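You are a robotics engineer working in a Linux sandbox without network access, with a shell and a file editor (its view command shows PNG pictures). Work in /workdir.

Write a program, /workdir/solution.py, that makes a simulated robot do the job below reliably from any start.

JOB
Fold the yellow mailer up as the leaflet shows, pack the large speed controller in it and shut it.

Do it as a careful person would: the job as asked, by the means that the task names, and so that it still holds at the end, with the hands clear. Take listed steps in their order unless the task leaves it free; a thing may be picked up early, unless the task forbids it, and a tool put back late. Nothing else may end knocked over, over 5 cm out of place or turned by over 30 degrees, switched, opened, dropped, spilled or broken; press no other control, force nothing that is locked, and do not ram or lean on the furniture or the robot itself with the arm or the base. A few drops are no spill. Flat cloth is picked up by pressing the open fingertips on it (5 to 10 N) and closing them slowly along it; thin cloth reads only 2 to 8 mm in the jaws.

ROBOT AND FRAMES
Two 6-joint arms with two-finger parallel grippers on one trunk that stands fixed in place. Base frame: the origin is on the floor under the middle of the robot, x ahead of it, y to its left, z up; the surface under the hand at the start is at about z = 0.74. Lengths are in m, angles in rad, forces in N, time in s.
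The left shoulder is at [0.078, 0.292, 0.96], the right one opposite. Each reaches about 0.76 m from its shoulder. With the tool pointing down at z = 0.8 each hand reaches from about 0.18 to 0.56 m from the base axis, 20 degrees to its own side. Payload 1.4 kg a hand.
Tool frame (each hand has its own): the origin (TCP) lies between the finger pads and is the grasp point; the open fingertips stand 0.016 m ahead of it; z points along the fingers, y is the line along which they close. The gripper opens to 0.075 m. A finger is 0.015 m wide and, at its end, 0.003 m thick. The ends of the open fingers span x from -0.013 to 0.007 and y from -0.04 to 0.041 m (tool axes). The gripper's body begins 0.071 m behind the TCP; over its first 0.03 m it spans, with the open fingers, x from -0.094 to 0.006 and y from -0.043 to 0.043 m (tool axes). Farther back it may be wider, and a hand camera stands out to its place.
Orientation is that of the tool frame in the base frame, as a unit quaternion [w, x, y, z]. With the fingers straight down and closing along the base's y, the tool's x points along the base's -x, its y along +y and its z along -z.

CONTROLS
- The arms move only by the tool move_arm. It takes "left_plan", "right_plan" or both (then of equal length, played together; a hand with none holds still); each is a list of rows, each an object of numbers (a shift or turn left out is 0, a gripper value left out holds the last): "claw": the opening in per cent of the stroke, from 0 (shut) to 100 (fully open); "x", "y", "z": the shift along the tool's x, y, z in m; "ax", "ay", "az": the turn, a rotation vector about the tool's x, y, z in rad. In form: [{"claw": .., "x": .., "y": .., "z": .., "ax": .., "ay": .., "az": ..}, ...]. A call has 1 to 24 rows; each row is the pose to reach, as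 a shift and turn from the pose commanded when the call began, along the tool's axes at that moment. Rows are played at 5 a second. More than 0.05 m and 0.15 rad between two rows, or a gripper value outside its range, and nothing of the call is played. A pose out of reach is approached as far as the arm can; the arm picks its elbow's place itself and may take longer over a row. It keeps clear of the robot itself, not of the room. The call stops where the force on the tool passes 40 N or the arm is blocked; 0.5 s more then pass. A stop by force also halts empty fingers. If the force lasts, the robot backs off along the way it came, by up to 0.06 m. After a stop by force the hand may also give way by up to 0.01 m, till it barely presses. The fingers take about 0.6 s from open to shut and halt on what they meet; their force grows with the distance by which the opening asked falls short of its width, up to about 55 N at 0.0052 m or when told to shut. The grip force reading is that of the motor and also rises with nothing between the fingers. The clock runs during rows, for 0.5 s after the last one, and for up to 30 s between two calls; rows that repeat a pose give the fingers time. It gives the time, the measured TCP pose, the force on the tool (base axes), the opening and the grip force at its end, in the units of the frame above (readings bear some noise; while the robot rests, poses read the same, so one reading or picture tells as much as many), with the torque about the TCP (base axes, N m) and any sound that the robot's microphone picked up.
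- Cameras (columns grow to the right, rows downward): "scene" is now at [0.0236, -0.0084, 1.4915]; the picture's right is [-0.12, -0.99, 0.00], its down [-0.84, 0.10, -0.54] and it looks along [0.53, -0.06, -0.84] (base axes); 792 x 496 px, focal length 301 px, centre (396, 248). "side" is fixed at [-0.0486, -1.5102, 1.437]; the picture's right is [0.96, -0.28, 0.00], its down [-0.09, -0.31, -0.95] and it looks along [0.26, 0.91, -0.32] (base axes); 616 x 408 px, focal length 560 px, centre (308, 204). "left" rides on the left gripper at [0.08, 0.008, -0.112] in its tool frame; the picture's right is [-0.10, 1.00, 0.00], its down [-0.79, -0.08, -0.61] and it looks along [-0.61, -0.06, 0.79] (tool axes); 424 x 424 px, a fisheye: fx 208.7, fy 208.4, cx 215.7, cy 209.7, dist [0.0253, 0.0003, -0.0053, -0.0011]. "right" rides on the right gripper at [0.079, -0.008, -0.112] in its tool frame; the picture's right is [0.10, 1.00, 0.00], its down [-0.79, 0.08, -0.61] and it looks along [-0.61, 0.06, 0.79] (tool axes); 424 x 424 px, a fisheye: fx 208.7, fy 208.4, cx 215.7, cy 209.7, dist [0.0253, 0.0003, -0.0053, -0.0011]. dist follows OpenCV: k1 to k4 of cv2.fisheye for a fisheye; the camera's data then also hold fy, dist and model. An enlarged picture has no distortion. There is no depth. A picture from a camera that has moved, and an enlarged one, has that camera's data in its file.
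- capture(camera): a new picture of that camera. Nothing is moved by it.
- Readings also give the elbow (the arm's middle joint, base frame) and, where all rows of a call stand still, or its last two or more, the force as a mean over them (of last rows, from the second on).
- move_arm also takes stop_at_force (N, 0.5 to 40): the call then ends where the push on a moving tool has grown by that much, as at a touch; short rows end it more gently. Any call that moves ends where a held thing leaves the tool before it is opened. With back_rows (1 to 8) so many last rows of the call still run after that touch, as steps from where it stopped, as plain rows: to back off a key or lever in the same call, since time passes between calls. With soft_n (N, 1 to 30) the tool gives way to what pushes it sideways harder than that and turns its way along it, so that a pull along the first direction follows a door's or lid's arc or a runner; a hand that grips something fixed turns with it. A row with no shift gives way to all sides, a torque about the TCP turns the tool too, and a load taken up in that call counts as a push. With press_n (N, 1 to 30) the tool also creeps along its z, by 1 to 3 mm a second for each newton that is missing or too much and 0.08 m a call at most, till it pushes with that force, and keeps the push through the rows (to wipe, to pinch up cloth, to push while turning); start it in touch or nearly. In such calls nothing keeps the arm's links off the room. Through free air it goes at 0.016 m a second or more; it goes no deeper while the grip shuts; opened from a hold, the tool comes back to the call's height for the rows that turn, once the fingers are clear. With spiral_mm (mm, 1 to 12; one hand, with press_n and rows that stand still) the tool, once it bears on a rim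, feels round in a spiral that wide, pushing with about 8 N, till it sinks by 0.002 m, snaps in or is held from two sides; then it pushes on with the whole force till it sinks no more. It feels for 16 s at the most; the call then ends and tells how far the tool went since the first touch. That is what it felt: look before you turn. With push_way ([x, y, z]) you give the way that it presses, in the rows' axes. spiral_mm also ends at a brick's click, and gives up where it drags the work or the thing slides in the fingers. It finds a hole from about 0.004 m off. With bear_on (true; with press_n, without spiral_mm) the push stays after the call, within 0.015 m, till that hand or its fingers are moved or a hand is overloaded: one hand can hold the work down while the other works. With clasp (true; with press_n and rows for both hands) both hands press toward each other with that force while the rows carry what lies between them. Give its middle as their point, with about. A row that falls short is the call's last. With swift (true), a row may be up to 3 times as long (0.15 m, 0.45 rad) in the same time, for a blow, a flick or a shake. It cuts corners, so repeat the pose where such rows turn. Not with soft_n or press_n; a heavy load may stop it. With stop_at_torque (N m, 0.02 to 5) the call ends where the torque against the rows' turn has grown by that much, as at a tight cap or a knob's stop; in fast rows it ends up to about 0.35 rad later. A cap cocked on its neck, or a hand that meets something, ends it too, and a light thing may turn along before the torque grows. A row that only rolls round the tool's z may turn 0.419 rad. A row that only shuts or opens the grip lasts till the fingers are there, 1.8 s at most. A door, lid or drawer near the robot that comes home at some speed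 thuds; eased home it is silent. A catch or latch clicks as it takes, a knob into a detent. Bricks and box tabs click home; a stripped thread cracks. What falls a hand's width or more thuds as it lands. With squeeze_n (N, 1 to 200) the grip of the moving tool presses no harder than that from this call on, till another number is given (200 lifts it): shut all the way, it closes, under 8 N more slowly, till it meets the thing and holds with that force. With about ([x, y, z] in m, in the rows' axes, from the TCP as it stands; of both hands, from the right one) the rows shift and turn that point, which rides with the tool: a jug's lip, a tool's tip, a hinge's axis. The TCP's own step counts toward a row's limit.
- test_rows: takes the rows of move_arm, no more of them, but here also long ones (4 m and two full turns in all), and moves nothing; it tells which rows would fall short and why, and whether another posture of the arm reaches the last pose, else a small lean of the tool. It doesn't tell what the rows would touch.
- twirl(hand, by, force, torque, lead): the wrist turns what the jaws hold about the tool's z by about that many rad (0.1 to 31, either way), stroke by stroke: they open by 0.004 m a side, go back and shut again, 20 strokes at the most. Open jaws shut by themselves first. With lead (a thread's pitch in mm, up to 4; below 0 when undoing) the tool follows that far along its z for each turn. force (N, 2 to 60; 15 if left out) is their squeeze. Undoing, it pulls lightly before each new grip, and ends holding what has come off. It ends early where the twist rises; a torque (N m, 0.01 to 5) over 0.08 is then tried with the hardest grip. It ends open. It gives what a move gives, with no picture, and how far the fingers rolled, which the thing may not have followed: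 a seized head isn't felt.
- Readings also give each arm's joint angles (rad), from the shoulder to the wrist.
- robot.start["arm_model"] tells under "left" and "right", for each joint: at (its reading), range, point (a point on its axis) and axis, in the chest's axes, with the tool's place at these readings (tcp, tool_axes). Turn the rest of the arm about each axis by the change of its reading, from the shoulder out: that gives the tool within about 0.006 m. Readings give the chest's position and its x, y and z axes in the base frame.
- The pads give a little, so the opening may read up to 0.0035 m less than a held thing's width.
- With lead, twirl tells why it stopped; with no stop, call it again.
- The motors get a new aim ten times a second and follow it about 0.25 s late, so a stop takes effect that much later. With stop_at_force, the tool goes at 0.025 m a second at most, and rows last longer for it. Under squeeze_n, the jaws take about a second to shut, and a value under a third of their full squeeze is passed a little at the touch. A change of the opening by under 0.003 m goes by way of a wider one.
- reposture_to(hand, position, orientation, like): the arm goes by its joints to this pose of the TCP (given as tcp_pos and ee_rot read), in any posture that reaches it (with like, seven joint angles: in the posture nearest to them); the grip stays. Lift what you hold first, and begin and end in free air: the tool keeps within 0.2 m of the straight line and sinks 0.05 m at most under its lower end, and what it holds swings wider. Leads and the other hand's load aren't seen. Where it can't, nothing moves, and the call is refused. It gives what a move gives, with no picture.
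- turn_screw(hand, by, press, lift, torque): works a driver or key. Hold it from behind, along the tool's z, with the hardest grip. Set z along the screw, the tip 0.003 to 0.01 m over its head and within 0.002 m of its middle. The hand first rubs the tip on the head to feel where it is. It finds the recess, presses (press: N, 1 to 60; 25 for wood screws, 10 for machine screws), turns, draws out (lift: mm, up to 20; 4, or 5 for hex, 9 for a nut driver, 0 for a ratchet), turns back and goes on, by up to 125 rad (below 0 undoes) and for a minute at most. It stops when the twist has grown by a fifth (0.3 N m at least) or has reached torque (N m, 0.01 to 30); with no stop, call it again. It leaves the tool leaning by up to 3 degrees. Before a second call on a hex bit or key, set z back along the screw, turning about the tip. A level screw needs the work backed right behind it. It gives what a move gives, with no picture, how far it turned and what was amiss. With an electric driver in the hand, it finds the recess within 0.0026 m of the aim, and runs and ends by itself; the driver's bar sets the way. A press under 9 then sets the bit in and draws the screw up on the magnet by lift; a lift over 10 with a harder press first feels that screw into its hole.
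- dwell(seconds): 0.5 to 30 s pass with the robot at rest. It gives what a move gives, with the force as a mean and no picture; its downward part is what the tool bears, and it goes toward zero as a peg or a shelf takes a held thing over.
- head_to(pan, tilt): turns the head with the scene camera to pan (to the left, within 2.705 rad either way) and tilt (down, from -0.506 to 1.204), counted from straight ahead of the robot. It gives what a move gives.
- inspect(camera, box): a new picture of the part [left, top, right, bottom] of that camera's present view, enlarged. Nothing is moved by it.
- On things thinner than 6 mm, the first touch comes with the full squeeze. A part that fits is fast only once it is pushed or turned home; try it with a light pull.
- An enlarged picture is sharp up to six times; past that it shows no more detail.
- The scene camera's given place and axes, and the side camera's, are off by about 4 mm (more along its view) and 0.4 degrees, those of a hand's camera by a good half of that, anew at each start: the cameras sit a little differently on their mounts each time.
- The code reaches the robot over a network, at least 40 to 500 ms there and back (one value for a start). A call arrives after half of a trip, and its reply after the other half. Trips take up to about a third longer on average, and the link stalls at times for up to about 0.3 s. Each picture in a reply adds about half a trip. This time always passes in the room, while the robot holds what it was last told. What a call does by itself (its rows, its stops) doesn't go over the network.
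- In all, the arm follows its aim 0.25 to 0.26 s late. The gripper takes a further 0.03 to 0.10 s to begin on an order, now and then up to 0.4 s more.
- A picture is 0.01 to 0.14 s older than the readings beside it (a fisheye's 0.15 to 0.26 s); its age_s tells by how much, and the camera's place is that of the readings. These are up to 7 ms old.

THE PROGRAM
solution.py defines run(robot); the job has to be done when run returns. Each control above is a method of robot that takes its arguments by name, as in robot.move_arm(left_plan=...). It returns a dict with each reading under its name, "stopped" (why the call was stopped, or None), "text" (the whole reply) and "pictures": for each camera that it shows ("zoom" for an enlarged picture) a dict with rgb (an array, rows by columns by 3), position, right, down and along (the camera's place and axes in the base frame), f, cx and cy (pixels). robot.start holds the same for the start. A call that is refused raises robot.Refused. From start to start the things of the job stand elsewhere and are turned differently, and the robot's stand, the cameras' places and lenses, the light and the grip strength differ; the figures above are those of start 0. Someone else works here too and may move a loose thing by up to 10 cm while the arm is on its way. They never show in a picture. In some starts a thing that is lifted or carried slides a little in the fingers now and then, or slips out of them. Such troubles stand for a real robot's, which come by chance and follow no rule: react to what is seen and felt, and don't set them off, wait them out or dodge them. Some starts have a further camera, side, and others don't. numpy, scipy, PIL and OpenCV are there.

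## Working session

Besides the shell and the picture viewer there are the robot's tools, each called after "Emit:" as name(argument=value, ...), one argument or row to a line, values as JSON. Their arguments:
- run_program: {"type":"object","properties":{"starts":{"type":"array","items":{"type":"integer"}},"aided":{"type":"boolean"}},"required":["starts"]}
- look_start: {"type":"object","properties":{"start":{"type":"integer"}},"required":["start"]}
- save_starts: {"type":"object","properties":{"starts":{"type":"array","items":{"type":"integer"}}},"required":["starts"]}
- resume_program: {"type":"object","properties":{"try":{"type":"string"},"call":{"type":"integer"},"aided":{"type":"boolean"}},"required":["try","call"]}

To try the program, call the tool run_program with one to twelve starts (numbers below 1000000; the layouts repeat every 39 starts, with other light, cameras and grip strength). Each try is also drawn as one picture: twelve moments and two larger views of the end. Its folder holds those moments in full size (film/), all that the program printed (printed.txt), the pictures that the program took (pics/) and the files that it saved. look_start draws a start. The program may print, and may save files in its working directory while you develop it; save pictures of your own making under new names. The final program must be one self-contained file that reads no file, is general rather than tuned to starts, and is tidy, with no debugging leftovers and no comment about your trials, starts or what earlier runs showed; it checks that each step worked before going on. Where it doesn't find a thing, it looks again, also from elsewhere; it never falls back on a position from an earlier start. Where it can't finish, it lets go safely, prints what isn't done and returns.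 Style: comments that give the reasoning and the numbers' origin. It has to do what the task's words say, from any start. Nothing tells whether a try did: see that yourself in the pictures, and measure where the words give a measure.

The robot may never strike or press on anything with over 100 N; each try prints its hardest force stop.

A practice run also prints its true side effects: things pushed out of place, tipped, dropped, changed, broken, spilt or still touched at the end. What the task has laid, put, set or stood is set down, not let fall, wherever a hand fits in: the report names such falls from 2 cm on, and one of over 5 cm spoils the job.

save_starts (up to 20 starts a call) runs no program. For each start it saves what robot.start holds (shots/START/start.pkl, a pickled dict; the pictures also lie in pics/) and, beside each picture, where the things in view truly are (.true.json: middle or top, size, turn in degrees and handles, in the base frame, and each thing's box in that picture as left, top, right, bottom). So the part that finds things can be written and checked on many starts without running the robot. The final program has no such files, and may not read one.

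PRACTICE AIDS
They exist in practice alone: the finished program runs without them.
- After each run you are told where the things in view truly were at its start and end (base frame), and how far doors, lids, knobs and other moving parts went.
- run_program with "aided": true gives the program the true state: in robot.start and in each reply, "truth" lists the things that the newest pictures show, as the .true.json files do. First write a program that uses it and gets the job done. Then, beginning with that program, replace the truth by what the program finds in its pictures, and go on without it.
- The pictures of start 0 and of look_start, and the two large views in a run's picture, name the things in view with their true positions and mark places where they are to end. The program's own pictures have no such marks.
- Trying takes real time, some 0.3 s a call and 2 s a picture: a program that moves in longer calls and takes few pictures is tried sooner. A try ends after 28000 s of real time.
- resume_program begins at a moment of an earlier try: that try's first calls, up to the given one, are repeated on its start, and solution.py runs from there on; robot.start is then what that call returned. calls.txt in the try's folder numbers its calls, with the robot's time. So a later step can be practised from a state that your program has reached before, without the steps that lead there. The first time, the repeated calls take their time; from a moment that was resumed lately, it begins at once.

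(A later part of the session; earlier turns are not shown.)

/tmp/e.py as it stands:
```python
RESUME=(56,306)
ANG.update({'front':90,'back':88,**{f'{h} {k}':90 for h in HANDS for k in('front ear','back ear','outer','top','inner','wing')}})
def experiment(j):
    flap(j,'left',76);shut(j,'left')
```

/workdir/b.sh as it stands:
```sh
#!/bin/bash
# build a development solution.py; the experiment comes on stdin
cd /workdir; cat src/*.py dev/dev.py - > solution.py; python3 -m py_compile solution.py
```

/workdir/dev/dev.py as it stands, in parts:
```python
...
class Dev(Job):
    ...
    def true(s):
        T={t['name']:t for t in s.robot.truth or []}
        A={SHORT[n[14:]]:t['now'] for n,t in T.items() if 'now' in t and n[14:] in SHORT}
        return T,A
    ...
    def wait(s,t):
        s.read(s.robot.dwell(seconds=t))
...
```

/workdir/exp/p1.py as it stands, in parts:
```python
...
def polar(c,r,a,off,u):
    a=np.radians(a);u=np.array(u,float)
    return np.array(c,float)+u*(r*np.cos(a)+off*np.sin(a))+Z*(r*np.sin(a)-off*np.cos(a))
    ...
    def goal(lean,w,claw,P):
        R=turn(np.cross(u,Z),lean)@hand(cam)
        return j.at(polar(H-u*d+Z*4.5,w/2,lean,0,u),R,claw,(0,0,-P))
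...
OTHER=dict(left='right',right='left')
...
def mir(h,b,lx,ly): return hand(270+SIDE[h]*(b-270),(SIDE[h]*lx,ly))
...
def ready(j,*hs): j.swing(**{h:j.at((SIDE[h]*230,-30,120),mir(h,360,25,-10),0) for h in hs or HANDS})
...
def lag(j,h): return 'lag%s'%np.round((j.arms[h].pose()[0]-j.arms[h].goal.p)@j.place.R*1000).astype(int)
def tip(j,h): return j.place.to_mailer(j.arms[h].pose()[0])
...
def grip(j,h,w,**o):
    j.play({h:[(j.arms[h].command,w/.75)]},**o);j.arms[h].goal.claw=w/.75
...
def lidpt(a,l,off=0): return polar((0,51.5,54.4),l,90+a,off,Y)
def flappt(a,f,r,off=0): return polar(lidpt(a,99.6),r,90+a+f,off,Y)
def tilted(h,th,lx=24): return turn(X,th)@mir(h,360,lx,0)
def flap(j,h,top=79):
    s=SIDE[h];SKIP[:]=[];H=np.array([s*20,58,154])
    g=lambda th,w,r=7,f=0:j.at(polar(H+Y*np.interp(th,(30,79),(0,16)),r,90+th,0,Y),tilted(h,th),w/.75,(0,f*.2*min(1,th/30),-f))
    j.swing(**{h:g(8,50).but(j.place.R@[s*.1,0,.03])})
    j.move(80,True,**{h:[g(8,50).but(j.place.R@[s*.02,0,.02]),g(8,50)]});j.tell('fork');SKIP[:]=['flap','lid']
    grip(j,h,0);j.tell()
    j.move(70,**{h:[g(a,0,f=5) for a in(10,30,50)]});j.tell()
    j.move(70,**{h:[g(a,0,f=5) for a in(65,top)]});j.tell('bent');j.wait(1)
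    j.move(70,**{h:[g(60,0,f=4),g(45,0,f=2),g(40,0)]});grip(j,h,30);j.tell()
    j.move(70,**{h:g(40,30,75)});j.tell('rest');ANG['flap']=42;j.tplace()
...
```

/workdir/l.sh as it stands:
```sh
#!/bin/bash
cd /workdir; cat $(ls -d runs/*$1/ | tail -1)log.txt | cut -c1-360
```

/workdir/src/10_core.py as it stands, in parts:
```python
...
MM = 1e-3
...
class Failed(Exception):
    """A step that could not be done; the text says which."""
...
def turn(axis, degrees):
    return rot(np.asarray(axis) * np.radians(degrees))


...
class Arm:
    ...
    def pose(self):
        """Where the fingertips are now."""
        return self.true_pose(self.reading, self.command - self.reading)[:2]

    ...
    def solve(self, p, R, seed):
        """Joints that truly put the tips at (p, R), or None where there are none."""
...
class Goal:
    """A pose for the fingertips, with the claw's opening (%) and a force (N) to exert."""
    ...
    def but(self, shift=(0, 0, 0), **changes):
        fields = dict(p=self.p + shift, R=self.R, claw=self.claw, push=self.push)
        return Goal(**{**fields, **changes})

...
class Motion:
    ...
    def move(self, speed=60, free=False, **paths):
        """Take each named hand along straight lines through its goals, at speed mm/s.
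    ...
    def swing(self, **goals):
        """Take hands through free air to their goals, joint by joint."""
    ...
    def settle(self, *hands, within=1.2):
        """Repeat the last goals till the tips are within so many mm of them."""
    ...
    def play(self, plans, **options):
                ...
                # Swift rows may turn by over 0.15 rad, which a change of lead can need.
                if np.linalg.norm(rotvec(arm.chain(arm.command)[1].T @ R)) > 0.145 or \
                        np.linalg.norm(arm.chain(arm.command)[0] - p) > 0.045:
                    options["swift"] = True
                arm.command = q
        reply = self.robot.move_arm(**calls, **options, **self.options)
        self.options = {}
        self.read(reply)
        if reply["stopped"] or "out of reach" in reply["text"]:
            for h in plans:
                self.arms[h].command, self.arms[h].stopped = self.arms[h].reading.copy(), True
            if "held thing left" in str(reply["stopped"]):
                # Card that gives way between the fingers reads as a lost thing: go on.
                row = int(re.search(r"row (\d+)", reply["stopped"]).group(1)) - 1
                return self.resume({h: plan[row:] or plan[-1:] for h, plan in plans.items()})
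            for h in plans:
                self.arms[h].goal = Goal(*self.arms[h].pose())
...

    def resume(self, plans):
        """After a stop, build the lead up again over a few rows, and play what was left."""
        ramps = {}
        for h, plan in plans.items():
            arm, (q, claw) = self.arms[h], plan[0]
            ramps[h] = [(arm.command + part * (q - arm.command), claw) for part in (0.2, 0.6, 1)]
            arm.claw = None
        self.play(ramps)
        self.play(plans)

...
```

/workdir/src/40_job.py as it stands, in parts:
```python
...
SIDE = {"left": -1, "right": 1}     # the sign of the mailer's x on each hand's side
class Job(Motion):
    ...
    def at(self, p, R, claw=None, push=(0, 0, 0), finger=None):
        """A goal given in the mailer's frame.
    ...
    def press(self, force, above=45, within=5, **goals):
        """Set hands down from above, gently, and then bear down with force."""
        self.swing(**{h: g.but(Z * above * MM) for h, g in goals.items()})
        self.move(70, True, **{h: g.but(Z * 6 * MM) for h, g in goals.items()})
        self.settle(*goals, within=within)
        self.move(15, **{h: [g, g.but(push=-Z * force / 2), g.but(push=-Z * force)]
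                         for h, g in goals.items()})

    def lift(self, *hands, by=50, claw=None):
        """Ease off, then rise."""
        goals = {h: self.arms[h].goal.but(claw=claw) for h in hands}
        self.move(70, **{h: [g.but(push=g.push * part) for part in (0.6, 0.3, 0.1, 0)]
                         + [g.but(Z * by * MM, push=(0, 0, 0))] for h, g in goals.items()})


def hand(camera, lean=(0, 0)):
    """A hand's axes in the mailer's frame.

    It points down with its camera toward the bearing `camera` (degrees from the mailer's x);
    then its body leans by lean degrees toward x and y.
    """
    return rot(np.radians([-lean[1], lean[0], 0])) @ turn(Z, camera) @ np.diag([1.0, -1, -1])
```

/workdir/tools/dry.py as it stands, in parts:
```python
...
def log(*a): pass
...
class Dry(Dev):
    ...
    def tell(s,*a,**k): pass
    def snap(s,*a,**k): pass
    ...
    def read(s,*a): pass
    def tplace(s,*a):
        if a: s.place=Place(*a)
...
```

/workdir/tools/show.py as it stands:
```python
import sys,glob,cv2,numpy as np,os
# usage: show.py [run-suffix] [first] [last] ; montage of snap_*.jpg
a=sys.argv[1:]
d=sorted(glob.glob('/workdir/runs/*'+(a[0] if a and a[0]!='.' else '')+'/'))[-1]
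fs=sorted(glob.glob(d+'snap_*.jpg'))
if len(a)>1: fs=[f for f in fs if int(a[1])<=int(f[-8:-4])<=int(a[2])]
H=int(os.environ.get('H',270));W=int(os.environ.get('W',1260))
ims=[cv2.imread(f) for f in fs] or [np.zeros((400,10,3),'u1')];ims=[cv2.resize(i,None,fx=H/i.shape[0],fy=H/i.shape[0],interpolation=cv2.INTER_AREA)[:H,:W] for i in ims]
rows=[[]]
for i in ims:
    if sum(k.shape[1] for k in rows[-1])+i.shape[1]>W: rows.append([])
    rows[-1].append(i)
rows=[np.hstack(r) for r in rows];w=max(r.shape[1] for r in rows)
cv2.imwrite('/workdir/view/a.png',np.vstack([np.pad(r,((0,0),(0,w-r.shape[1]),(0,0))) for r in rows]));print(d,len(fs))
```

View /workdir/view/a.png

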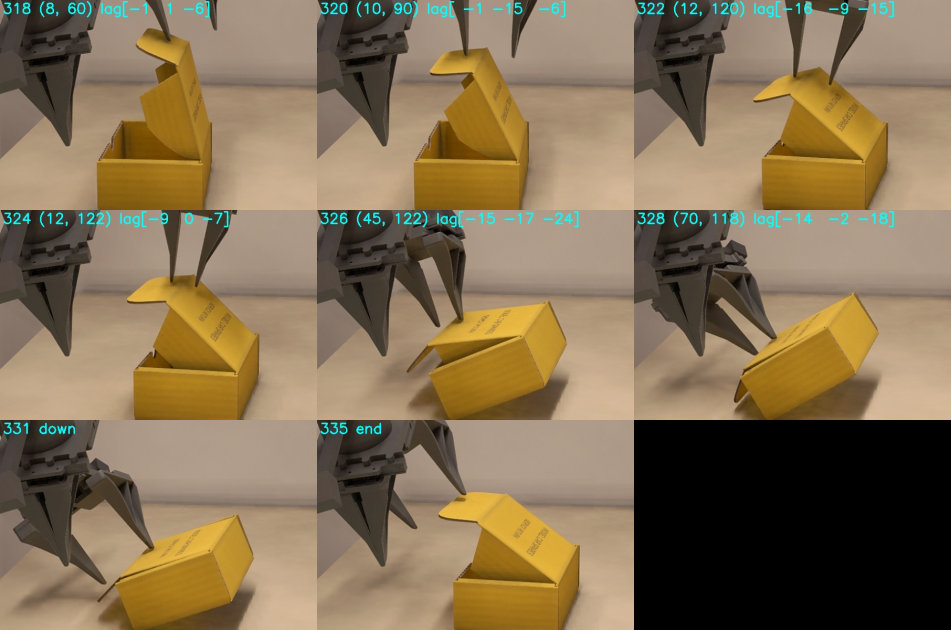

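```bash
cd /workdir; python3 - <<'E'
p='exp/p1.py';s=open(p).read()
s=s[:s.index('def flap(j')]+'''def flap(j,h,top=80,tilt=22):
    s=SIDE[h];SKIP[:]=[]
    def g(th,w,r=7,f=0):
        t=np.interp(th,(25,top),(0,tilt));H=polar((s*20,54,0),154,90-t,0,Y)
        return j.at(polar(H,r,90+th,0,Y),tilted(h,th),w/.75,polar((0,0,0),-f,90-t,f*.15*min(1,th/30),Y))
    j.swing(**{h:g(8,50).but(j.place.R@[s*.1,0,.03])})
    j.move(80,True,**{h:[g(8,50).but(j.place.R@[s*.02,0,.02]),g(8,50)]});j.tell('fork');SKIP[:]=['flap','lid']
    j.move(**{h:[g(8,w) for w in(40,30,22,15,10,6,3,0)]});j.tell()
    j.move(70,**{h:[g(a,0,f=7) for a in(10,25,40,55)]});j.tell()
    j.move(70,**{h:[g(a,0,f=7) for a in(68,top)]});j.tell('bent');j.wait(2)
    j.move(70,**{h:[g(65,0,f=7),g(50,0,f=6),g(25,0,f=3).but(R=g(48,0).R),g(25,0).but(R=g(48,0).R)]});grip(j,h,25);j.tell()
    j.hinge=tip(j,h)+[0,4,0];j.hinge[2]=154
    j.move(70,**{h:j.at(polar(j.hinge,75,138,0,Y),tilted(h,48))});j.tell('rest');ANG['flap']=50
def wedge(j,h):
    s=SIDE[h];H=j.hinge
    def g(f,r,off,F,w): return j.at(polar(H,r,90+f,off,Y),tilted(h,np.interp(f,(60,120),(15,-5))),w/.75,(0,F*.15,-F),finger=-Y)
    j.move(80,True,**{h:[g(50,70,25,0,50),g(50,42,20,0,50),g(48,42,6,0,50)]});j.settle(h);j.tell('over')
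    for S in(((55,42,3,0,50),(70,41,3,1.5,50)),((85,40,3,3,50),(100,39,3,4,48)),((112,38,2,4,42),(120,35,2,4,37)),((120,30,2,4,29),)):
        ANG.update(flap=S[-1][0])
        j.move(30,**{h:[g(*a) for a in S]});j.snap('%s %s'%(S[-1][:1],lag(j,h)),('side',),at=(0,0,90),rad=.17)
def shut(j,h):
    s=SIDE[h]
    def g(a,f,r=30,F=0):
        A,B=flappt(a,f,r,2),lidpt(a,80,2);d=B-A;th=np.degrees(np.arctan2(d[2],d[1]))
        return j.at((A+B)/2+[s*12,0,0],tilted(h,th),None,(0,-F*.25*np.cos(np.radians(a)),-F))
    for S in(((15,120,30,5),(30,120,30,5),(45,120,30,4)),((60,120,30,3),(70,120,30,3))):
        ANG.update(lid=S[-1][0],flap=S[-1][1])
        j.move(30,**{h:[g(*a) for a in S]});j.snap('%s %s'%(S[-1][:2],lag(j,h)),('side',),at=(0,0,90),rad=.17)
    top=lambda a,w,F,l=80:j.at(lidpt(a,l,4)+[s*12,0,0],tilted(h,40),w/.75,(0,0,-F),finger=Y)
    j.move(20,**{h:[top(71,40,3),top(73,55,3)]});j.tell('released')
    j.move(30,**{h:[top(80,62,5),top(91,62,9)]});j.snap('down',('side',),at=(0,0,90),rad=.17);j.wait(2)
    j.lift(h,by=70);j.tell('off');j.wait(5);j.snap('end',('side',),at=(0,0,90),rad=.17)
'''
open(p,'w').write(s)
E
sed -i "s/flap(j,'left',76);/flap(j,'left');wedge(j,'left');/" /tmp/e.py;cat exp/p1.py /tmp/e.py | ./b.sh; python3 tools/dry.py | tail -7
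```

```text
BAD keep 162 deck 143 table 117 lim 0.05  (4.5, 'left wing', [6, -34, -103], 'l') j.move(70,**{h:[g(a,0,f=7) for a in(68,top)]});j.tell('bent'
dry done
```

```bash
cd /workdir; sed -i "s/H=polar((s\*20,54,0)/H=polar((s*6,54,0)/; s/top=80,tilt/top=78,tilt/; s/\[s\*12,0,0\]/[s*6,0,0]/" exp/p1.py;cat exp/p1.py /tmp/e.py | ./b.sh
```

```text
(no output)
```

Emit:
resume_program(
  try="056_start28",
  call=306,
  aided=true,
)

```text
start 28: the program ran to its end; ended at 794 s after 32 calls; force stops 0; side effects: return box lid is still touched; picture: runs/059_start28/film.png
truly, at the start (base frame, m): yellow mailer middle [0.406, 0.127, 0.741], turned -70.0 degrees; large speed controller middle [0.524, -0.156, 0.758], turned 98.0 degrees; yellow mailer inside top [0.41, 0.128, 0.743], turned -70.0 degrees; blue plug middle [0.372, -0.531, 0.746], turned -180.0 degrees; orange plug middle [0.317, -0.531, 0.746], turned -180.0 degrees; blue lead middle [0.375, -0.415, 0.743]; orange lead middle [0.32, -0.415, 0.743]; red plug middle [0.262, -0.529, 0.746], turned -180.0 degrees; red lead middle [0.265, -0.415, 0.743]; yellow mailer left front ear middle [0.299, 0.197, 0.741], turned to -0.0 degrees (shut 90.0, open 0.0); yellow mailer left outer wall middle [0.369, 0.23, 0.741], turned to -0.0 degrees (shut 90.0, open 0.0); yellow mailer front wall middle [0.333, 0.1, 0.741], turned to 0.0 degrees (shut 90.0, open 0.0); blue plug middle [0.372, -0.298, 0.746], turned 0.0 degrees; yellow mailer left wall top middle [0.359, 0.258, 0.741], turned to -0.0 degrees (shut 90.0, open 0.0); orange plug middle [0.317, -0.298, 0.746], turned 0.0 degrees; yellow mailer left inner wall middle [0.349, 0.285, 0.741], turned to -0.0 degrees (shut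 90.0, open 0.0)
truly, at the end (base frame, m): yellow mailer middle [0.322, 0.051, 0.741], turned -72.0 degrees; large speed controller middle [0.524, -0.156, 0.758], turned 98.0 degrees; yellow mailer inside top [0.326, 0.052, 0.743], turned -72.0 degrees; yellow mailer lid middle [0.331, 0.054, 0.823], turned to 53.9 degrees (shut 90.0, open 0.0); yellow mailer left lid wing middle [0.298, 0.118, 0.808], turned to 93.0 degrees (shut 90.0, open 0.0); yellow mailer tuck flap middle [0.27, 0.034, 0.851], turned to 34.8 degrees (shut 90.0, open 0.0); yellow mailer back wall middle [0.371, 0.067, 0.768], turned to 91.4 degrees (shut 90.0, open 0.0); yellow mailer left wall top middle [0.298, 0.127, 0.795], turned to 82.7 degrees (shut 90.0, open 0.0); yellow mailer right lid wing middle [0.342, -0.017, 0.808], turned to 93.9 degrees (shut 90.0, open 0.0); yellow mailer left inner wall middle [0.299, 0.124, 0.77], turned to 96.4 degrees (shut 90.0, open 0.0); yellow mailer right wall top middle [0.347, -0.025, 0.795], turned to 82.9 degrees (shut 90.0, open 0.0); yellow mailer left outer wall middle [0.297, 0.13, 0.768], turned to 89.5 degrees (shut 90.0, open 0.0); yellow mailer front wall middle [0.274, 0.035, 0.768], turned to 91.4 degrees (shut 90.0, open 0.0); yellow mailer right inner wall middle [0.346, -0.022, 0.77], turned to 96.2 degrees (shut 90.0, open 0.0); yellow mailer right outer wall middle [0.348, -0.029, 0.768], turned to 89.5 degrees (shut 90.0, open 0.0); blue plug middle [0.372, -0.298, 0.746], turned 0.0 degrees
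truly, parts that move: yellow mailer left front ear turns from 90 (shut) to 0 (open) degrees: -0 at the start, -0 to 89.4 on the way, 89.4 at the end; yellow mailer left outer wall turns from 90 (shut) to 0 (open) degrees: -0 at the start, -0 to 89.5 on the way, 89.5 at the end; yellow mailer front wall turns from 90 (shut) to 0 (open) degrees: 0 at the start, 0 to 91.5 on the way, 91.4 at the end; yellow mailer left wall top turns from 90 (shut) to 0 (open) degrees: -0 at the start, -0 to 82.7 on the way, 82.7 at the end; yellow mailer left inner wall turns from 90 (shut) to 0 (open) degrees: -0 at the start, -0 to 96.5 on the way, 96.4 at the end; yellow mailer right wall top turns from 90 (shut) to 0 (open) degrees: 82.9 at the start, 82.9 to 82.9 on the way, 82.9 at the end; yellow mailer right lid wing turns from 90 (shut) to 0 (open) degrees: 94 at the start, 93.9 to 94 on the way, 93.9 at the end; yellow mailer right outer wall turns from 90 (shut) to 0 (open) degrees: 89.5 at the start, 89.5 to 89.5 on the way, 89.5 at the end
```

```bash
cd /workdir; ./l.sh; H=170 python3 tools/show.py
```

```text
308 fork L[-7.1,53.1,158.7]f[0,1,2]w50 g0 R[226.3,-42.2,121.0]f[-2,3,0] m[1,1,1] 0 t0 B=87 F=90 flap=1.3 lI=96 lO=90 lT=83 lid=1.3 lw=93 rI=96 rT=83 rw=94
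309   m[1,5,2] 0 t0 flap=6 lid=4.0
310  L[-4.9,84.2,154.0]f[-1,0,10] m[0,9,14] -1 t14 flap=63 lid=9 rO=90
311 bent L[-6.4,110.3,134.9]f[1,0,7] m[0,25,40] -1 t49 flap=83 lid=44
314  L[-10.8,52.2,140.0]f[-1,-1,0]w25 g0 m[-7,-41,34] -1 t40 B=86 flap=45 lid=36
315 rest L[-9.5,2.9,196.4]f[2,3,-1]w25 g0 m[-4,4,1] -4 t0 flap=36 lid=29
319 over L[-11.2,56.2,194.1]f[0,1,-2]w50 g0 m[-4,4,1] -4 t0 
321 snap (70,) lag[-7  0 -2] L[-17.4,43.5,173.4]f[-2,-3,-1]w50 g0 m[-4,4,1] -4 t0 lfe=89
323 snap (100,) lag[-11  -6  -8] L[-21.3,35.5,142.5]f[-2,-5,0]w48 g0 m[-4,4,4] -4 t3 lid=39 rbe=89
325 snap (120,) lag[-10  -4  -5] L[-21.0,39.7,132.0]f[-2,-6,2]w37 g0 m[-4,7,18] -4 t19 lid=59
327 snap (120,) lag[-2  1 -5] L[-12.6,45.1,134.0]f[1,0,0]w29 g0 m[1,27,1] -5 t0 lid=39
329 snap (45, 120) lag[-11 -10 -18] L[-16.7,-25.7,86.3]f[2,3,2]w29 g0 m[0,-48,1] 13 t0 B=89 lid=66
331 snap (70, 120) lag[1 8 4] L[-4.8,-22.6,74.9]f[-1,-1,8]w29 g0 m[6,-39,1] 14 t0 B=90 lid=87
332 released L[-4.9,-21.7,81.5]f[-2,1,10]w54 g0 m[5,-47,1] 14 t0 B=92 lid=86
334 snap down L[3.6,-16.0,80.1]f[-5,-5,26]w61 g0 m[15,-38,1] 15 t0 F=92 flap=33
336 off L[-14.0,-41.2,105.7]f[0,0,-2]w62 g0 m[0,-76,1] 16 t0 flap=35 lid=55
338 snap end L[-13.4,-40.9,106.5]f[0,1,-3]w62 g0 m[0,-76,1] 16 t0 
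/workdir/runs/059_start28/ 8
```

View /workdir/view/a.png

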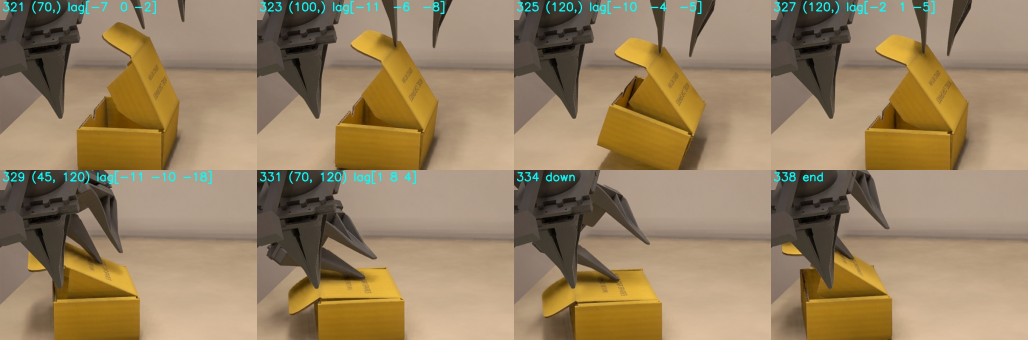

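```bash
cd /workdir; python3 - <<'E'
p='exp/p1.py';s=open(p).read()
s=s[:s.index('def flap(j')]+'''def flap(j,h,top=74):
    s=SIDE[h];o=OTHER[h];SKIP[:]=[]
    hold=j.at((-s*15,-22,7),mir(o,360,42,-8),0)
    j.swing(**{o:hold.but(j.place.R@[-s*.08,-.03,.08])});j.press(22,above=55,**{o:hold})
    def g(th,w,r=7,k=1):
        H=np.array([s*25,np.interp(th,(25,top),(58,70)),154])
        return j.at(polar(H,r,90+th,0,Y),tilted(h,th,38),w/.75,(0,k*np.interp(th,(20,top),(0,2.5)),0))
    j.swing(**{h:g(8,50).but(j.place.R@[s*.1,0,.03])})
    j.move(80,True,**{h:[g(8,50).but(j.place.R@[s*.02,0,.02]),g(8,50)]});j.tell('fork');SKIP[:]=['flap','lid']
    j.move(**{h:[g(8,w) for w in(40,30,22,15,10,6)]});j.tell()
    j.move(70,**{h:[g(a,4.5) for a in(25,40,55,top)]});j.tell('bent');j.wait(2)
    j.move(70,**{h:[g(55,6,k=.5),g(44,12,k=0)]});grip(j,h,25);j.tell()
    j.move(70,**{h:g(44,25,75,0)});j.tell('rest');ANG['flap']=44;j.tplace()
def wedge(j,h):
    s=SIDE[h];A=j.true()[1];B=A.get('B',87);H=polar(polar((s*20,51.5,1.5),52.9,B,0,Y),99.6,B+A.get('lid',0),0,Y);log('H',H);bias=np.zeros(3)
    def g(f,r,off,F,w): return j.at(polar(H,r,90+f,off,Y),tilted(h,np.interp(f,(60,120),(15,-10)),30),w/.75,np.array([0,F*.35,-F])+bias,finger=-Y)
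    j.move(80,True,**{h:[g(44,70,25,0,50),g(44,42,20,0,50),g(42,42,6,0,50)]});j.settle(h);j.tell('over')
    for S in(((50,42,3,0,50),(65,42,3,1.5,50)),((80,41,3,2.5,50),),((100,40,3,3.5,48),),((112,39,2,3.5,44),(125,38,2,3.5,38)),((125,30,2,2,27),)):
        ANG.update(flap=S[-1][0])
        j.move(30,**{h:[g(*a) for a in S]});j.snap('%s %s'%(S[-1][:1],lag(j,h)),('side',),at=(0,0,130),rad=.13)
        bias+=(j.arms[h].goal.p-j.arms[h].pose()[0])@j.place.R*100
    o=OTHER[h];j.lift(o,by=55);j.move(100,**{o:j.arms[o].goal.but(j.place.R@[-s*.16,-.03,.02])});j.tell('holder off')
def shut(j,h):
    s=SIDE[h]
    def g(a,f,r=30,F=0):
        A,B=flappt(a,f,r,2),lidpt(a,80,2);d=B-A;th=np.degrees(np.arctan2(d[2],d[1]))
        return j.at((A+B)/2+[s*20,0,0],tilted(h,th,30),None,(0,-F*.35*np.cos(np.radians(a)),-F))
    for S in(((15,122,30,3.5),(30,122,30,3.5)),((45,122,30,3),),((60,122,30,2.5),(70,122,30,2.5))):
        ANG.update(lid=S[-1][0],flap=S[-1][1])
        j.move(30,**{h:[g(*a) for a in S]});j.snap('%s %s'%(S[-1][:2],lag(j,h)),('side',),at=(0,0,90),rad=.17)
    if j.true()[1].get('flap',120)<100: return
    top=lambda a,w,F,l=80:j.at(lidpt(a,l,4)+[s*20,0,0],tilted(h,45,30),w/.75,(0,0,-F),finger=Y)
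    j.move(20,**{h:[top(71,40,3),top(73,50,3)]});j.tell('released')
    j.move(30,**{h:[top(80,55,5),top(91,55,9)]});j.snap('down',('side',),at=(0,0,90),rad=.17);j.wait(2)
    j.move(60,**{h:[top(91,55,0),top(91,55,0).but(j.place.R@[0,-.03,.05])]});j.tell('off');j.wait(5);j.snap('end',('side',),at=(0,0,90),rad=.17)
'''
open(p,'w').write(s)
E
cat exp/p1.py /tmp/e.py | ./b.sh; python3 tools/dry.py | tail -7
```

```text
BAD keep 211 deck 140 table 32 lim 0.86  (0.0, 'front', [2, 23, -62], 'r') j.swing(**{o:hold.but(j.place.R@[-s*.08,-.03,.08])});j.press
BAD keep 41 deck 114 table 26 lim 0.86 (28, 'finger', 'rack') (0.0, 'front', [-11, 21, -58], 'r') o=OTHER[h];j.lift(o,by=55);j.move(100,**{o:j.arms[o].goal.bu
BAD keep 164 deck 38 table 55 lim 0.18  (2.2, 'front', [6, -25, -16], 'l') j.move(20,**{h:[top(71,40,3),top(73,50,3)]});j.tell('release
dry done
```

```bash
cd /workdir; sed -i "s/(-s\*15,-22,7),mir(o,360,42,-8)/(-s*15,-12,7),mir(o,360,42,-7)/; s/tilted(h,45,30)/tilted(h,32,30)/" exp/p1.py;cat exp/p1.py /tmp/e.py | ./b.sh; python3 tools/dry.py | tail -7
```

```text
BAD keep 200 deck 140 table 81 lim 0.71  (0.0, 'right wing', [0, -40, -84], 'r') j.swing(**{o:hold.but(j.place.R@[-s*.08,-.03,.08])});j.press
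BAD keep 32 deck 125 table 26 lim 0.91 (17, 'finger', 'rack') (0.0, 'right wing', [-19, -40, -103], 'r') o=OTHER[h];j.lift(o,by=55);j.move(100,**{o:j.arms[o].goal.bu
BAD keep 160 deck 48 table 56 lim 0.18  (2.2, 'front', [6, -25, -16], 'l') j.move(20,**{h:[top(71,40,3),top(73,50,3)]});j.tell('release
dry done
```

Emit:
resume_program(
  try="056_start28",
  call=306,
  aided=true,
)

```text
start 28: the program ran to its end; ended at 795 s after 36 calls; force stops 0; side effects: return box lid is still touched; picture: runs/060_start28/film.png
truly, at the start (base frame, m): yellow mailer middle [0.406, 0.127, 0.741], turned -70.0 degrees; large speed controller middle [0.524, -0.156, 0.758], turned 98.0 degrees; yellow mailer inside top [0.41, 0.128, 0.743], turned -70.0 degrees; blue plug middle [0.372, -0.531, 0.746], turned -180.0 degrees; orange plug middle [0.317, -0.531, 0.746], turned -180.0 degrees; blue lead middle [0.375, -0.415, 0.743]; orange lead middle [0.32, -0.415, 0.743]; red plug middle [0.262, -0.529, 0.746], turned -180.0 degrees; red lead middle [0.265, -0.415, 0.743]; yellow mailer left front ear middle [0.299, 0.197, 0.741], turned to -0.0 degrees (shut 90.0, open 0.0); yellow mailer left outer wall middle [0.369, 0.23, 0.741], turned to -0.0 degrees (shut 90.0, open 0.0); yellow mailer front wall middle [0.333, 0.1, 0.741], turned to 0.0 degrees (shut 90.0, open 0.0); blue plug middle [0.372, -0.298, 0.746], turned 0.0 degrees; yellow mailer left wall top middle [0.359, 0.258, 0.741], turned to -0.0 degrees (shut 90.0, open 0.0); orange plug middle [0.317, -0.298, 0.746], turned 0.0 degrees; yellow mailer left inner wall middle [0.349, 0.285, 0.741], turned to -0.0 degrees (shut 90.0, open 0.0)
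truly, at the end (base frame, m): yellow mailer middle [0.299, 0.037, 0.741], turned -63.0 degrees; large speed controller middle [0.524, -0.156, 0.758], turned 98.0 degrees; yellow mailer inside top [0.302, 0.039, 0.743], turned -63.0 degrees; yellow mailer back wall middle [0.344, 0.06, 0.768], turned to 91.5 degrees (shut 90.0, open 0.0); yellow mailer lid middle [0.302, 0.039, 0.813], turned to 67.0 degrees (shut 90.0, open 0.0); yellow mailer left lid wing middle [0.263, 0.099, 0.795], turned to 92.8 degrees (shut 90.0, open 0.0); yellow mailer left wall top middle [0.262, 0.109, 0.795], turned to 83.9 degrees (shut 90.0, open 0.0); yellow mailer left inner wall middle [0.264, 0.105, 0.77], turned to 95.3 degrees (shut 90.0, open 0.0); yellow mailer left outer wall middle [0.26, 0.111, 0.768], turned to 89.5 degrees (shut 90.0, open 0.0); yellow mailer right wall top middle [0.335, -0.034, 0.795], turned to 83.0 degrees (shut 90.0, open 0.0); yellow mailer right lid wing middle [0.328, -0.029, 0.795], turned to 88.1 degrees (shut 90.0, open 0.0); yellow mailer right outer wall middle [0.337, -0.037, 0.768], turned to 89.5 degrees (shut 90.0, open 0.0); yellow mailer right inner wall middle [0.334, -0.031, 0.77], turned to 96.1 degrees (shut 90.0, open 0.0); yellow mailer left front ear middle [0.234, 0.094, 0.768], turned to 89.4 degrees (shut 90.0, open 0.0); yellow mailer right front ear middle [0.308, -0.048, 0.768], turned to 89.4 degrees (shut 90.0, open 0.0); yellow mailer front wall middle [0.251, 0.013, 0.768], turned to 85.1 degrees (shut 90.0, open 0.0)
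truly, parts that move: yellow mailer left front ear turns from 90 (shut) to 0 (open) degrees: -0 at the start, -0 to 89.4 on the way, 89.4 at the end; yellow mailer left outer wall turns from 90 (shut) to 0 (open) degrees: -0 at the start, -0 to 89.5 on the way, 89.5 at the end; yellow mailer front wall turns from 90 (shut) to 0 (open) degrees: 0 at the start, 0 to 89.9 on the way, 85.1 at the end; yellow mailer left wall top turns from 90 (shut) to 0 (open) degrees: -0 at the start, -0 to 83.9 on the way, 83.9 at the end; yellow mailer left inner wall turns from 90 (shut) to 0 (open) degrees: -0 at the start, -0 to 96.5 on the way, 95.3 at the end; yellow mailer right wall top turns from 90 (shut) to 0 (open) degrees: 82.9 at the start, 82.9 to 83 on the way, 83 at the end; yellow mailer right lid wing turns from 90 (shut) to 0 (open) degrees: 94 at the start, 74.9 to 98.4 on the way, 88.1 at the end; yellow mailer right outer wall turns from 90 (shut) to 0 (open) degrees: 89.5 at the start, 89.4 to 89.5 on the way, 89.5 at the end
```

```bash
cd /workdir; ./l.sh; H=165 python3 tools/show.py
```

```text
312 fork L[-25.1,56.7,159.2]f[-1,0,2]w50 g0 R[11.7,-14.9,9.8]f[-2,2,13] m[-2,6,1] 2 t0 B=87 F=90 flap=1.3 lI=96 lO=90 lT=83 lid=0.9 lw=93 rI=96 rO=90 rT=83 rw=94
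313  L[-29.4,61.3,159.1]f[-2,-4,-1]w6 g1 m[-2,6,1] 2 t0 flap=6
  !! 314 ['stopped in row 8 (left hand): the held thing ']
316 bent L[-22.8,62.5,159.6]f[1,0,4]w2 g41 R[7.9,-8.7,17.5]f[0,0,1] m[-2,19,3] -3 t1 B=86 F=88 flap=70 lid=6
319  L[-27.0,59.3,161.4]f[0,0,-2]w25 g0 m[-7,19,3] -2 t2 flap=37 lid=2.3
320 rest L[-24.5,4.9,204.2]f[0,1,-2]w25 g0 m[-8,16,1] -2 t0 flap=35 lid=0.5 rw=93
H [-20.   59.7 153.8]
324 over L[-18.3,55.7,195.0]f[1,4,0]w50 g0 m[1,1,2] 1 t0 flap=37 lid=3.4
326 snap (65,) lag[ 2 -3  2] L[-17.9,44.6,181.9]f[1,2,5]w50 g0 m[1,1,1] 1 t0 flap=57 lid=7
328 snap (80,) lag[-3 14  8] L[-23.5,58.2,174.5]f[-1,-3,1]w50 g0 m[1,1,1] 1 t0 B=87 flap=51
330 snap (100,) lag[-2 14 10] L[-22.3,57.3,158.6]f[-1,-3,3]w48 g0 R[17.7,-24.4,16.3]f[0,-2,1] m[-3,-10,1] 9 t0 F=86 flap=35 rw=88
332 snap (125,) lag[-2  6 24] L[-21.9,51.7,154.8]f[-2,-2,10]w38 g0 m[-2,-10,1] 9 t0 
334 snap (125,) lag[ -4  -4 -12] L[-23.6,43.1,123.4]f[-2,4,4]w27 g0 m[-3,-14,1] 13 t0 B=88 F=85 lI=96 lT=84 lid=6 rw=86
336 holder off L[-23.4,25.0,112.4]f[0,0,1]w27 g0 R[150.7,-19.9,119.1]f[-2,4,-2] m[8,-36,1] 13 t0 flap=27 lid=1.3 rw=75
338 snap (30, 122) lag[ -9 -30 -16] L[-28.9,-30.6,103.8]f[2,4,1]w27 g0 m[23,-103,1] 25 t0 flap=33 lbe=89 lid=5 rfe=89
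340 snap (45, 122) lag[  1 -15  -2] L[-19.3,-30.4,102.7]f[0,3,4]w26 g0 m[25,-111,1] 27 t0 B=92 flap=37 lid=15
342 snap (70, 122) lag[ -1 -14  -7] L[-21.2,-44.7,63.7]f[0,2,5]w26 g0 m[25,-112,1] 27 t0 flap=35 lid=67 rw=88
/workdir/runs/060_start28/ 8
```

View /workdir/view/a.png

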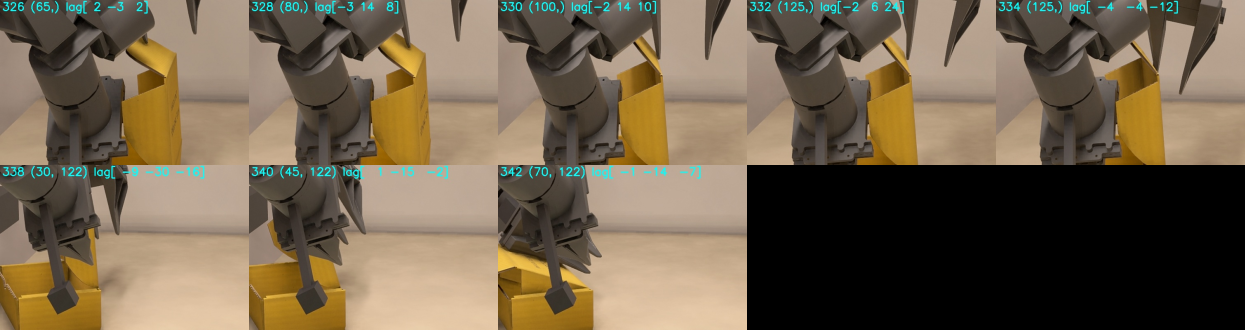

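```bash
cd /workdir; python3 - <<'E'
p='src/10_core.py';s=open(p).read()
a=s.index('        if reply["stopped"] or "out of reach"');b=s.index('    def resume(')
s=s[:a]+'''        if reply["stopped"]:
            # A stop takes the command of both arms back to where they are.
            row = re.search(r"row (\\d+)", reply["stopped"])
            row = min(int(row.group(1)) if row else len(rows), len(rows)) - 1
            rest = {h: plans.get(h, [(arm.command, None)] * len(rows))[row:]
                    for h, arm in self.arms.items()}
            for arm in self.arms.values():
                arm.command, arm.stopped = arm.reading.copy(), True
            if "held thing left" in reply["stopped"]:
                return self.resume(rest)    # card that gives way in the jaws reads like that
        if reply["stopped"] or "out of reach" in reply["text"]:
            for arm in self.arms.values():
                arm.goal, arm.stopped = Goal(*arm.pose()), True
            raise Failed(reply["stopped"] or "a hand fell short")

'''+s[b:]
open(p,'w').write(s)
p='exp/p1.py';s=open(p).read()
s=s[:s.index('def flap(j')]+'''def pack(j,c=(.524,-.156),yaw=98,h='right'):
    R=turn(Z,yaw+180)@hand(0,(25,0));p=np.array([*c,.749])+turn(Z,yaw+180)@[.008,0,0];SKIP[:]=[]
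    j.swing(**{h:Goal(p+Z*.07,R,100)});j.move(60,True,**{h:Goal(p,R,100)});j.settle(h);grip(j,h,0);j.tell('gripped')
    j.move(80,**{h:Goal(p+Z*.075,R,0,Z*1.2)});g=lambda z,y=-8,claw=0,f=1.2:j.at((0,y,z),hand(270,(0,-25)),claw,Z*f)
    j.swing(**{h:g(90,-75).but(j.place.R@[.1,0,0])});j.move(100,**{h:[g(90,-75),g(85),g(20)]});j.settle(h);j.move(15,**{h:g(11,f=-1)});j.tell('set');grip(j,h,60)
    j.move(80,**{h:[g(75,claw=None,f=0),g(90,-75,None,0),g(100,-75,None,0).but(j.place.R@[.15,0,0])]});ready(j);j.tplace();j.snap('packed',('scene',))
def flap(j,h,top=80):
    s=SIDE[h];SKIP[:]=[]
    g=lambda th,w,r=7,f=0:j.at(polar((s*10,np.interp(th,(30,top),(58,68)),154),r,90+th,0,Y),tilted(h,th),w/.75,(0,f*.3*min(1,th/30),-f))
    j.swing(**{h:g(8,50).but(j.place.R@[s*.13,0,.03])})
    j.move(80,True,**{h:[g(8,50).but(j.place.R@[s*.02,0,.02]),g(8,50)]});j.tell('fork');SKIP[:]=['flap','lid']
    j.move(**{h:[g(8,w) for w in(40,30,22,15,10,6,3,0)]});j.tell()
    j.move(70,**{h:[g(a,0,f=3) for a in(10,30,50,65,top)]});j.tell('bent');j.wait(2)
    j.move(70,**{h:[g(60,0,f=2),g(45,0)]});grip(j,h,25);j.tell()
    j.move(70,**{h:g(45,25,75)});j.tell('rest');ANG['flap']=42;j.tplace()
def shut(j,h):
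    s=SIDE[h];o=OTHER[h];bias=np.zeros(3)
    def g(a,f,r=30,k=1,off=3):
        A,B=flappt(a,f,r,off),lidpt(a,70,4);d=B-A;th=np.degrees(np.arctan2(d[2],d[1]))
        arms=np.array([A-lidpt(a,0),A-lidpt(a,99.6)])*MM
        F=np.linalg.solve(np.c_[-arms[:,2],arms[:,1]],[.22*np.clip(a/15,0,1),.14*np.clip((f-40)/40,0,1)])
        return j.at(A+[s*10,0,0],tilted(h,max(th,12),30),50/.75,k*np.r_[0,F]+bias,finger=-Y)
    j.move(80,True,**{h:[g(0,42,75,0,30),g(0,42,36,0,25),g(0,42,38,0,8)]});j.settle(h);j.tell('over')
    for S in(((5,46,40),(15,54,40),(22,62,40)),((30,78,40),),((40,97,39),),((50,112,38),),((58,117,37),),((66,118,36),)):
        ANG.update(lid=S[-1][0],flap=S[-1][1])
        j.move(30,**{h:[g(*a) for a in S]});j.snap('%s %s'%(S[-1][:2],lag(j,h)),('side',),at=(0,0,90),rad=.15)
        bias+=(j.arms[h].goal.p-j.arms[h].pose()[0])@j.place.R*80
        if len(S)>1:
            b=j.at((-s*10,57,5),tilted(o,-25,30),0);j.swing(**{o:b.but(j.place.R@[-s*.13,.01,.05])});j.move(80,True,**{o:[b.but(j.place.R@[0,.012,.012]),b.but(Z*.005)]})
            j.move(15,**{o:[b,b.but(push=-Z*8)]});j.tell('backstop')
E
'''[:-2]
open(p,'w').write(s)
E
sed -i "s/    flap(j,'left').*/    pack(j);flap(j,'right');shut(j,'right')/" /tmp/e.py;cat exp/p1.py /tmp/e.py | ./b.sh; python3 tools/dry.py | tail -7
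```

```text
  File "<stdin>", line 21
    s=s[:s.index('def flap(j')]+'''def pack(j,c=(.524,-.156),yaw=98,h='right'):
                                ^
SyntaxError: unterminated triple-quoted string literal (detected at line 50)
bash: unexpected EOF while looking for matching `''
```

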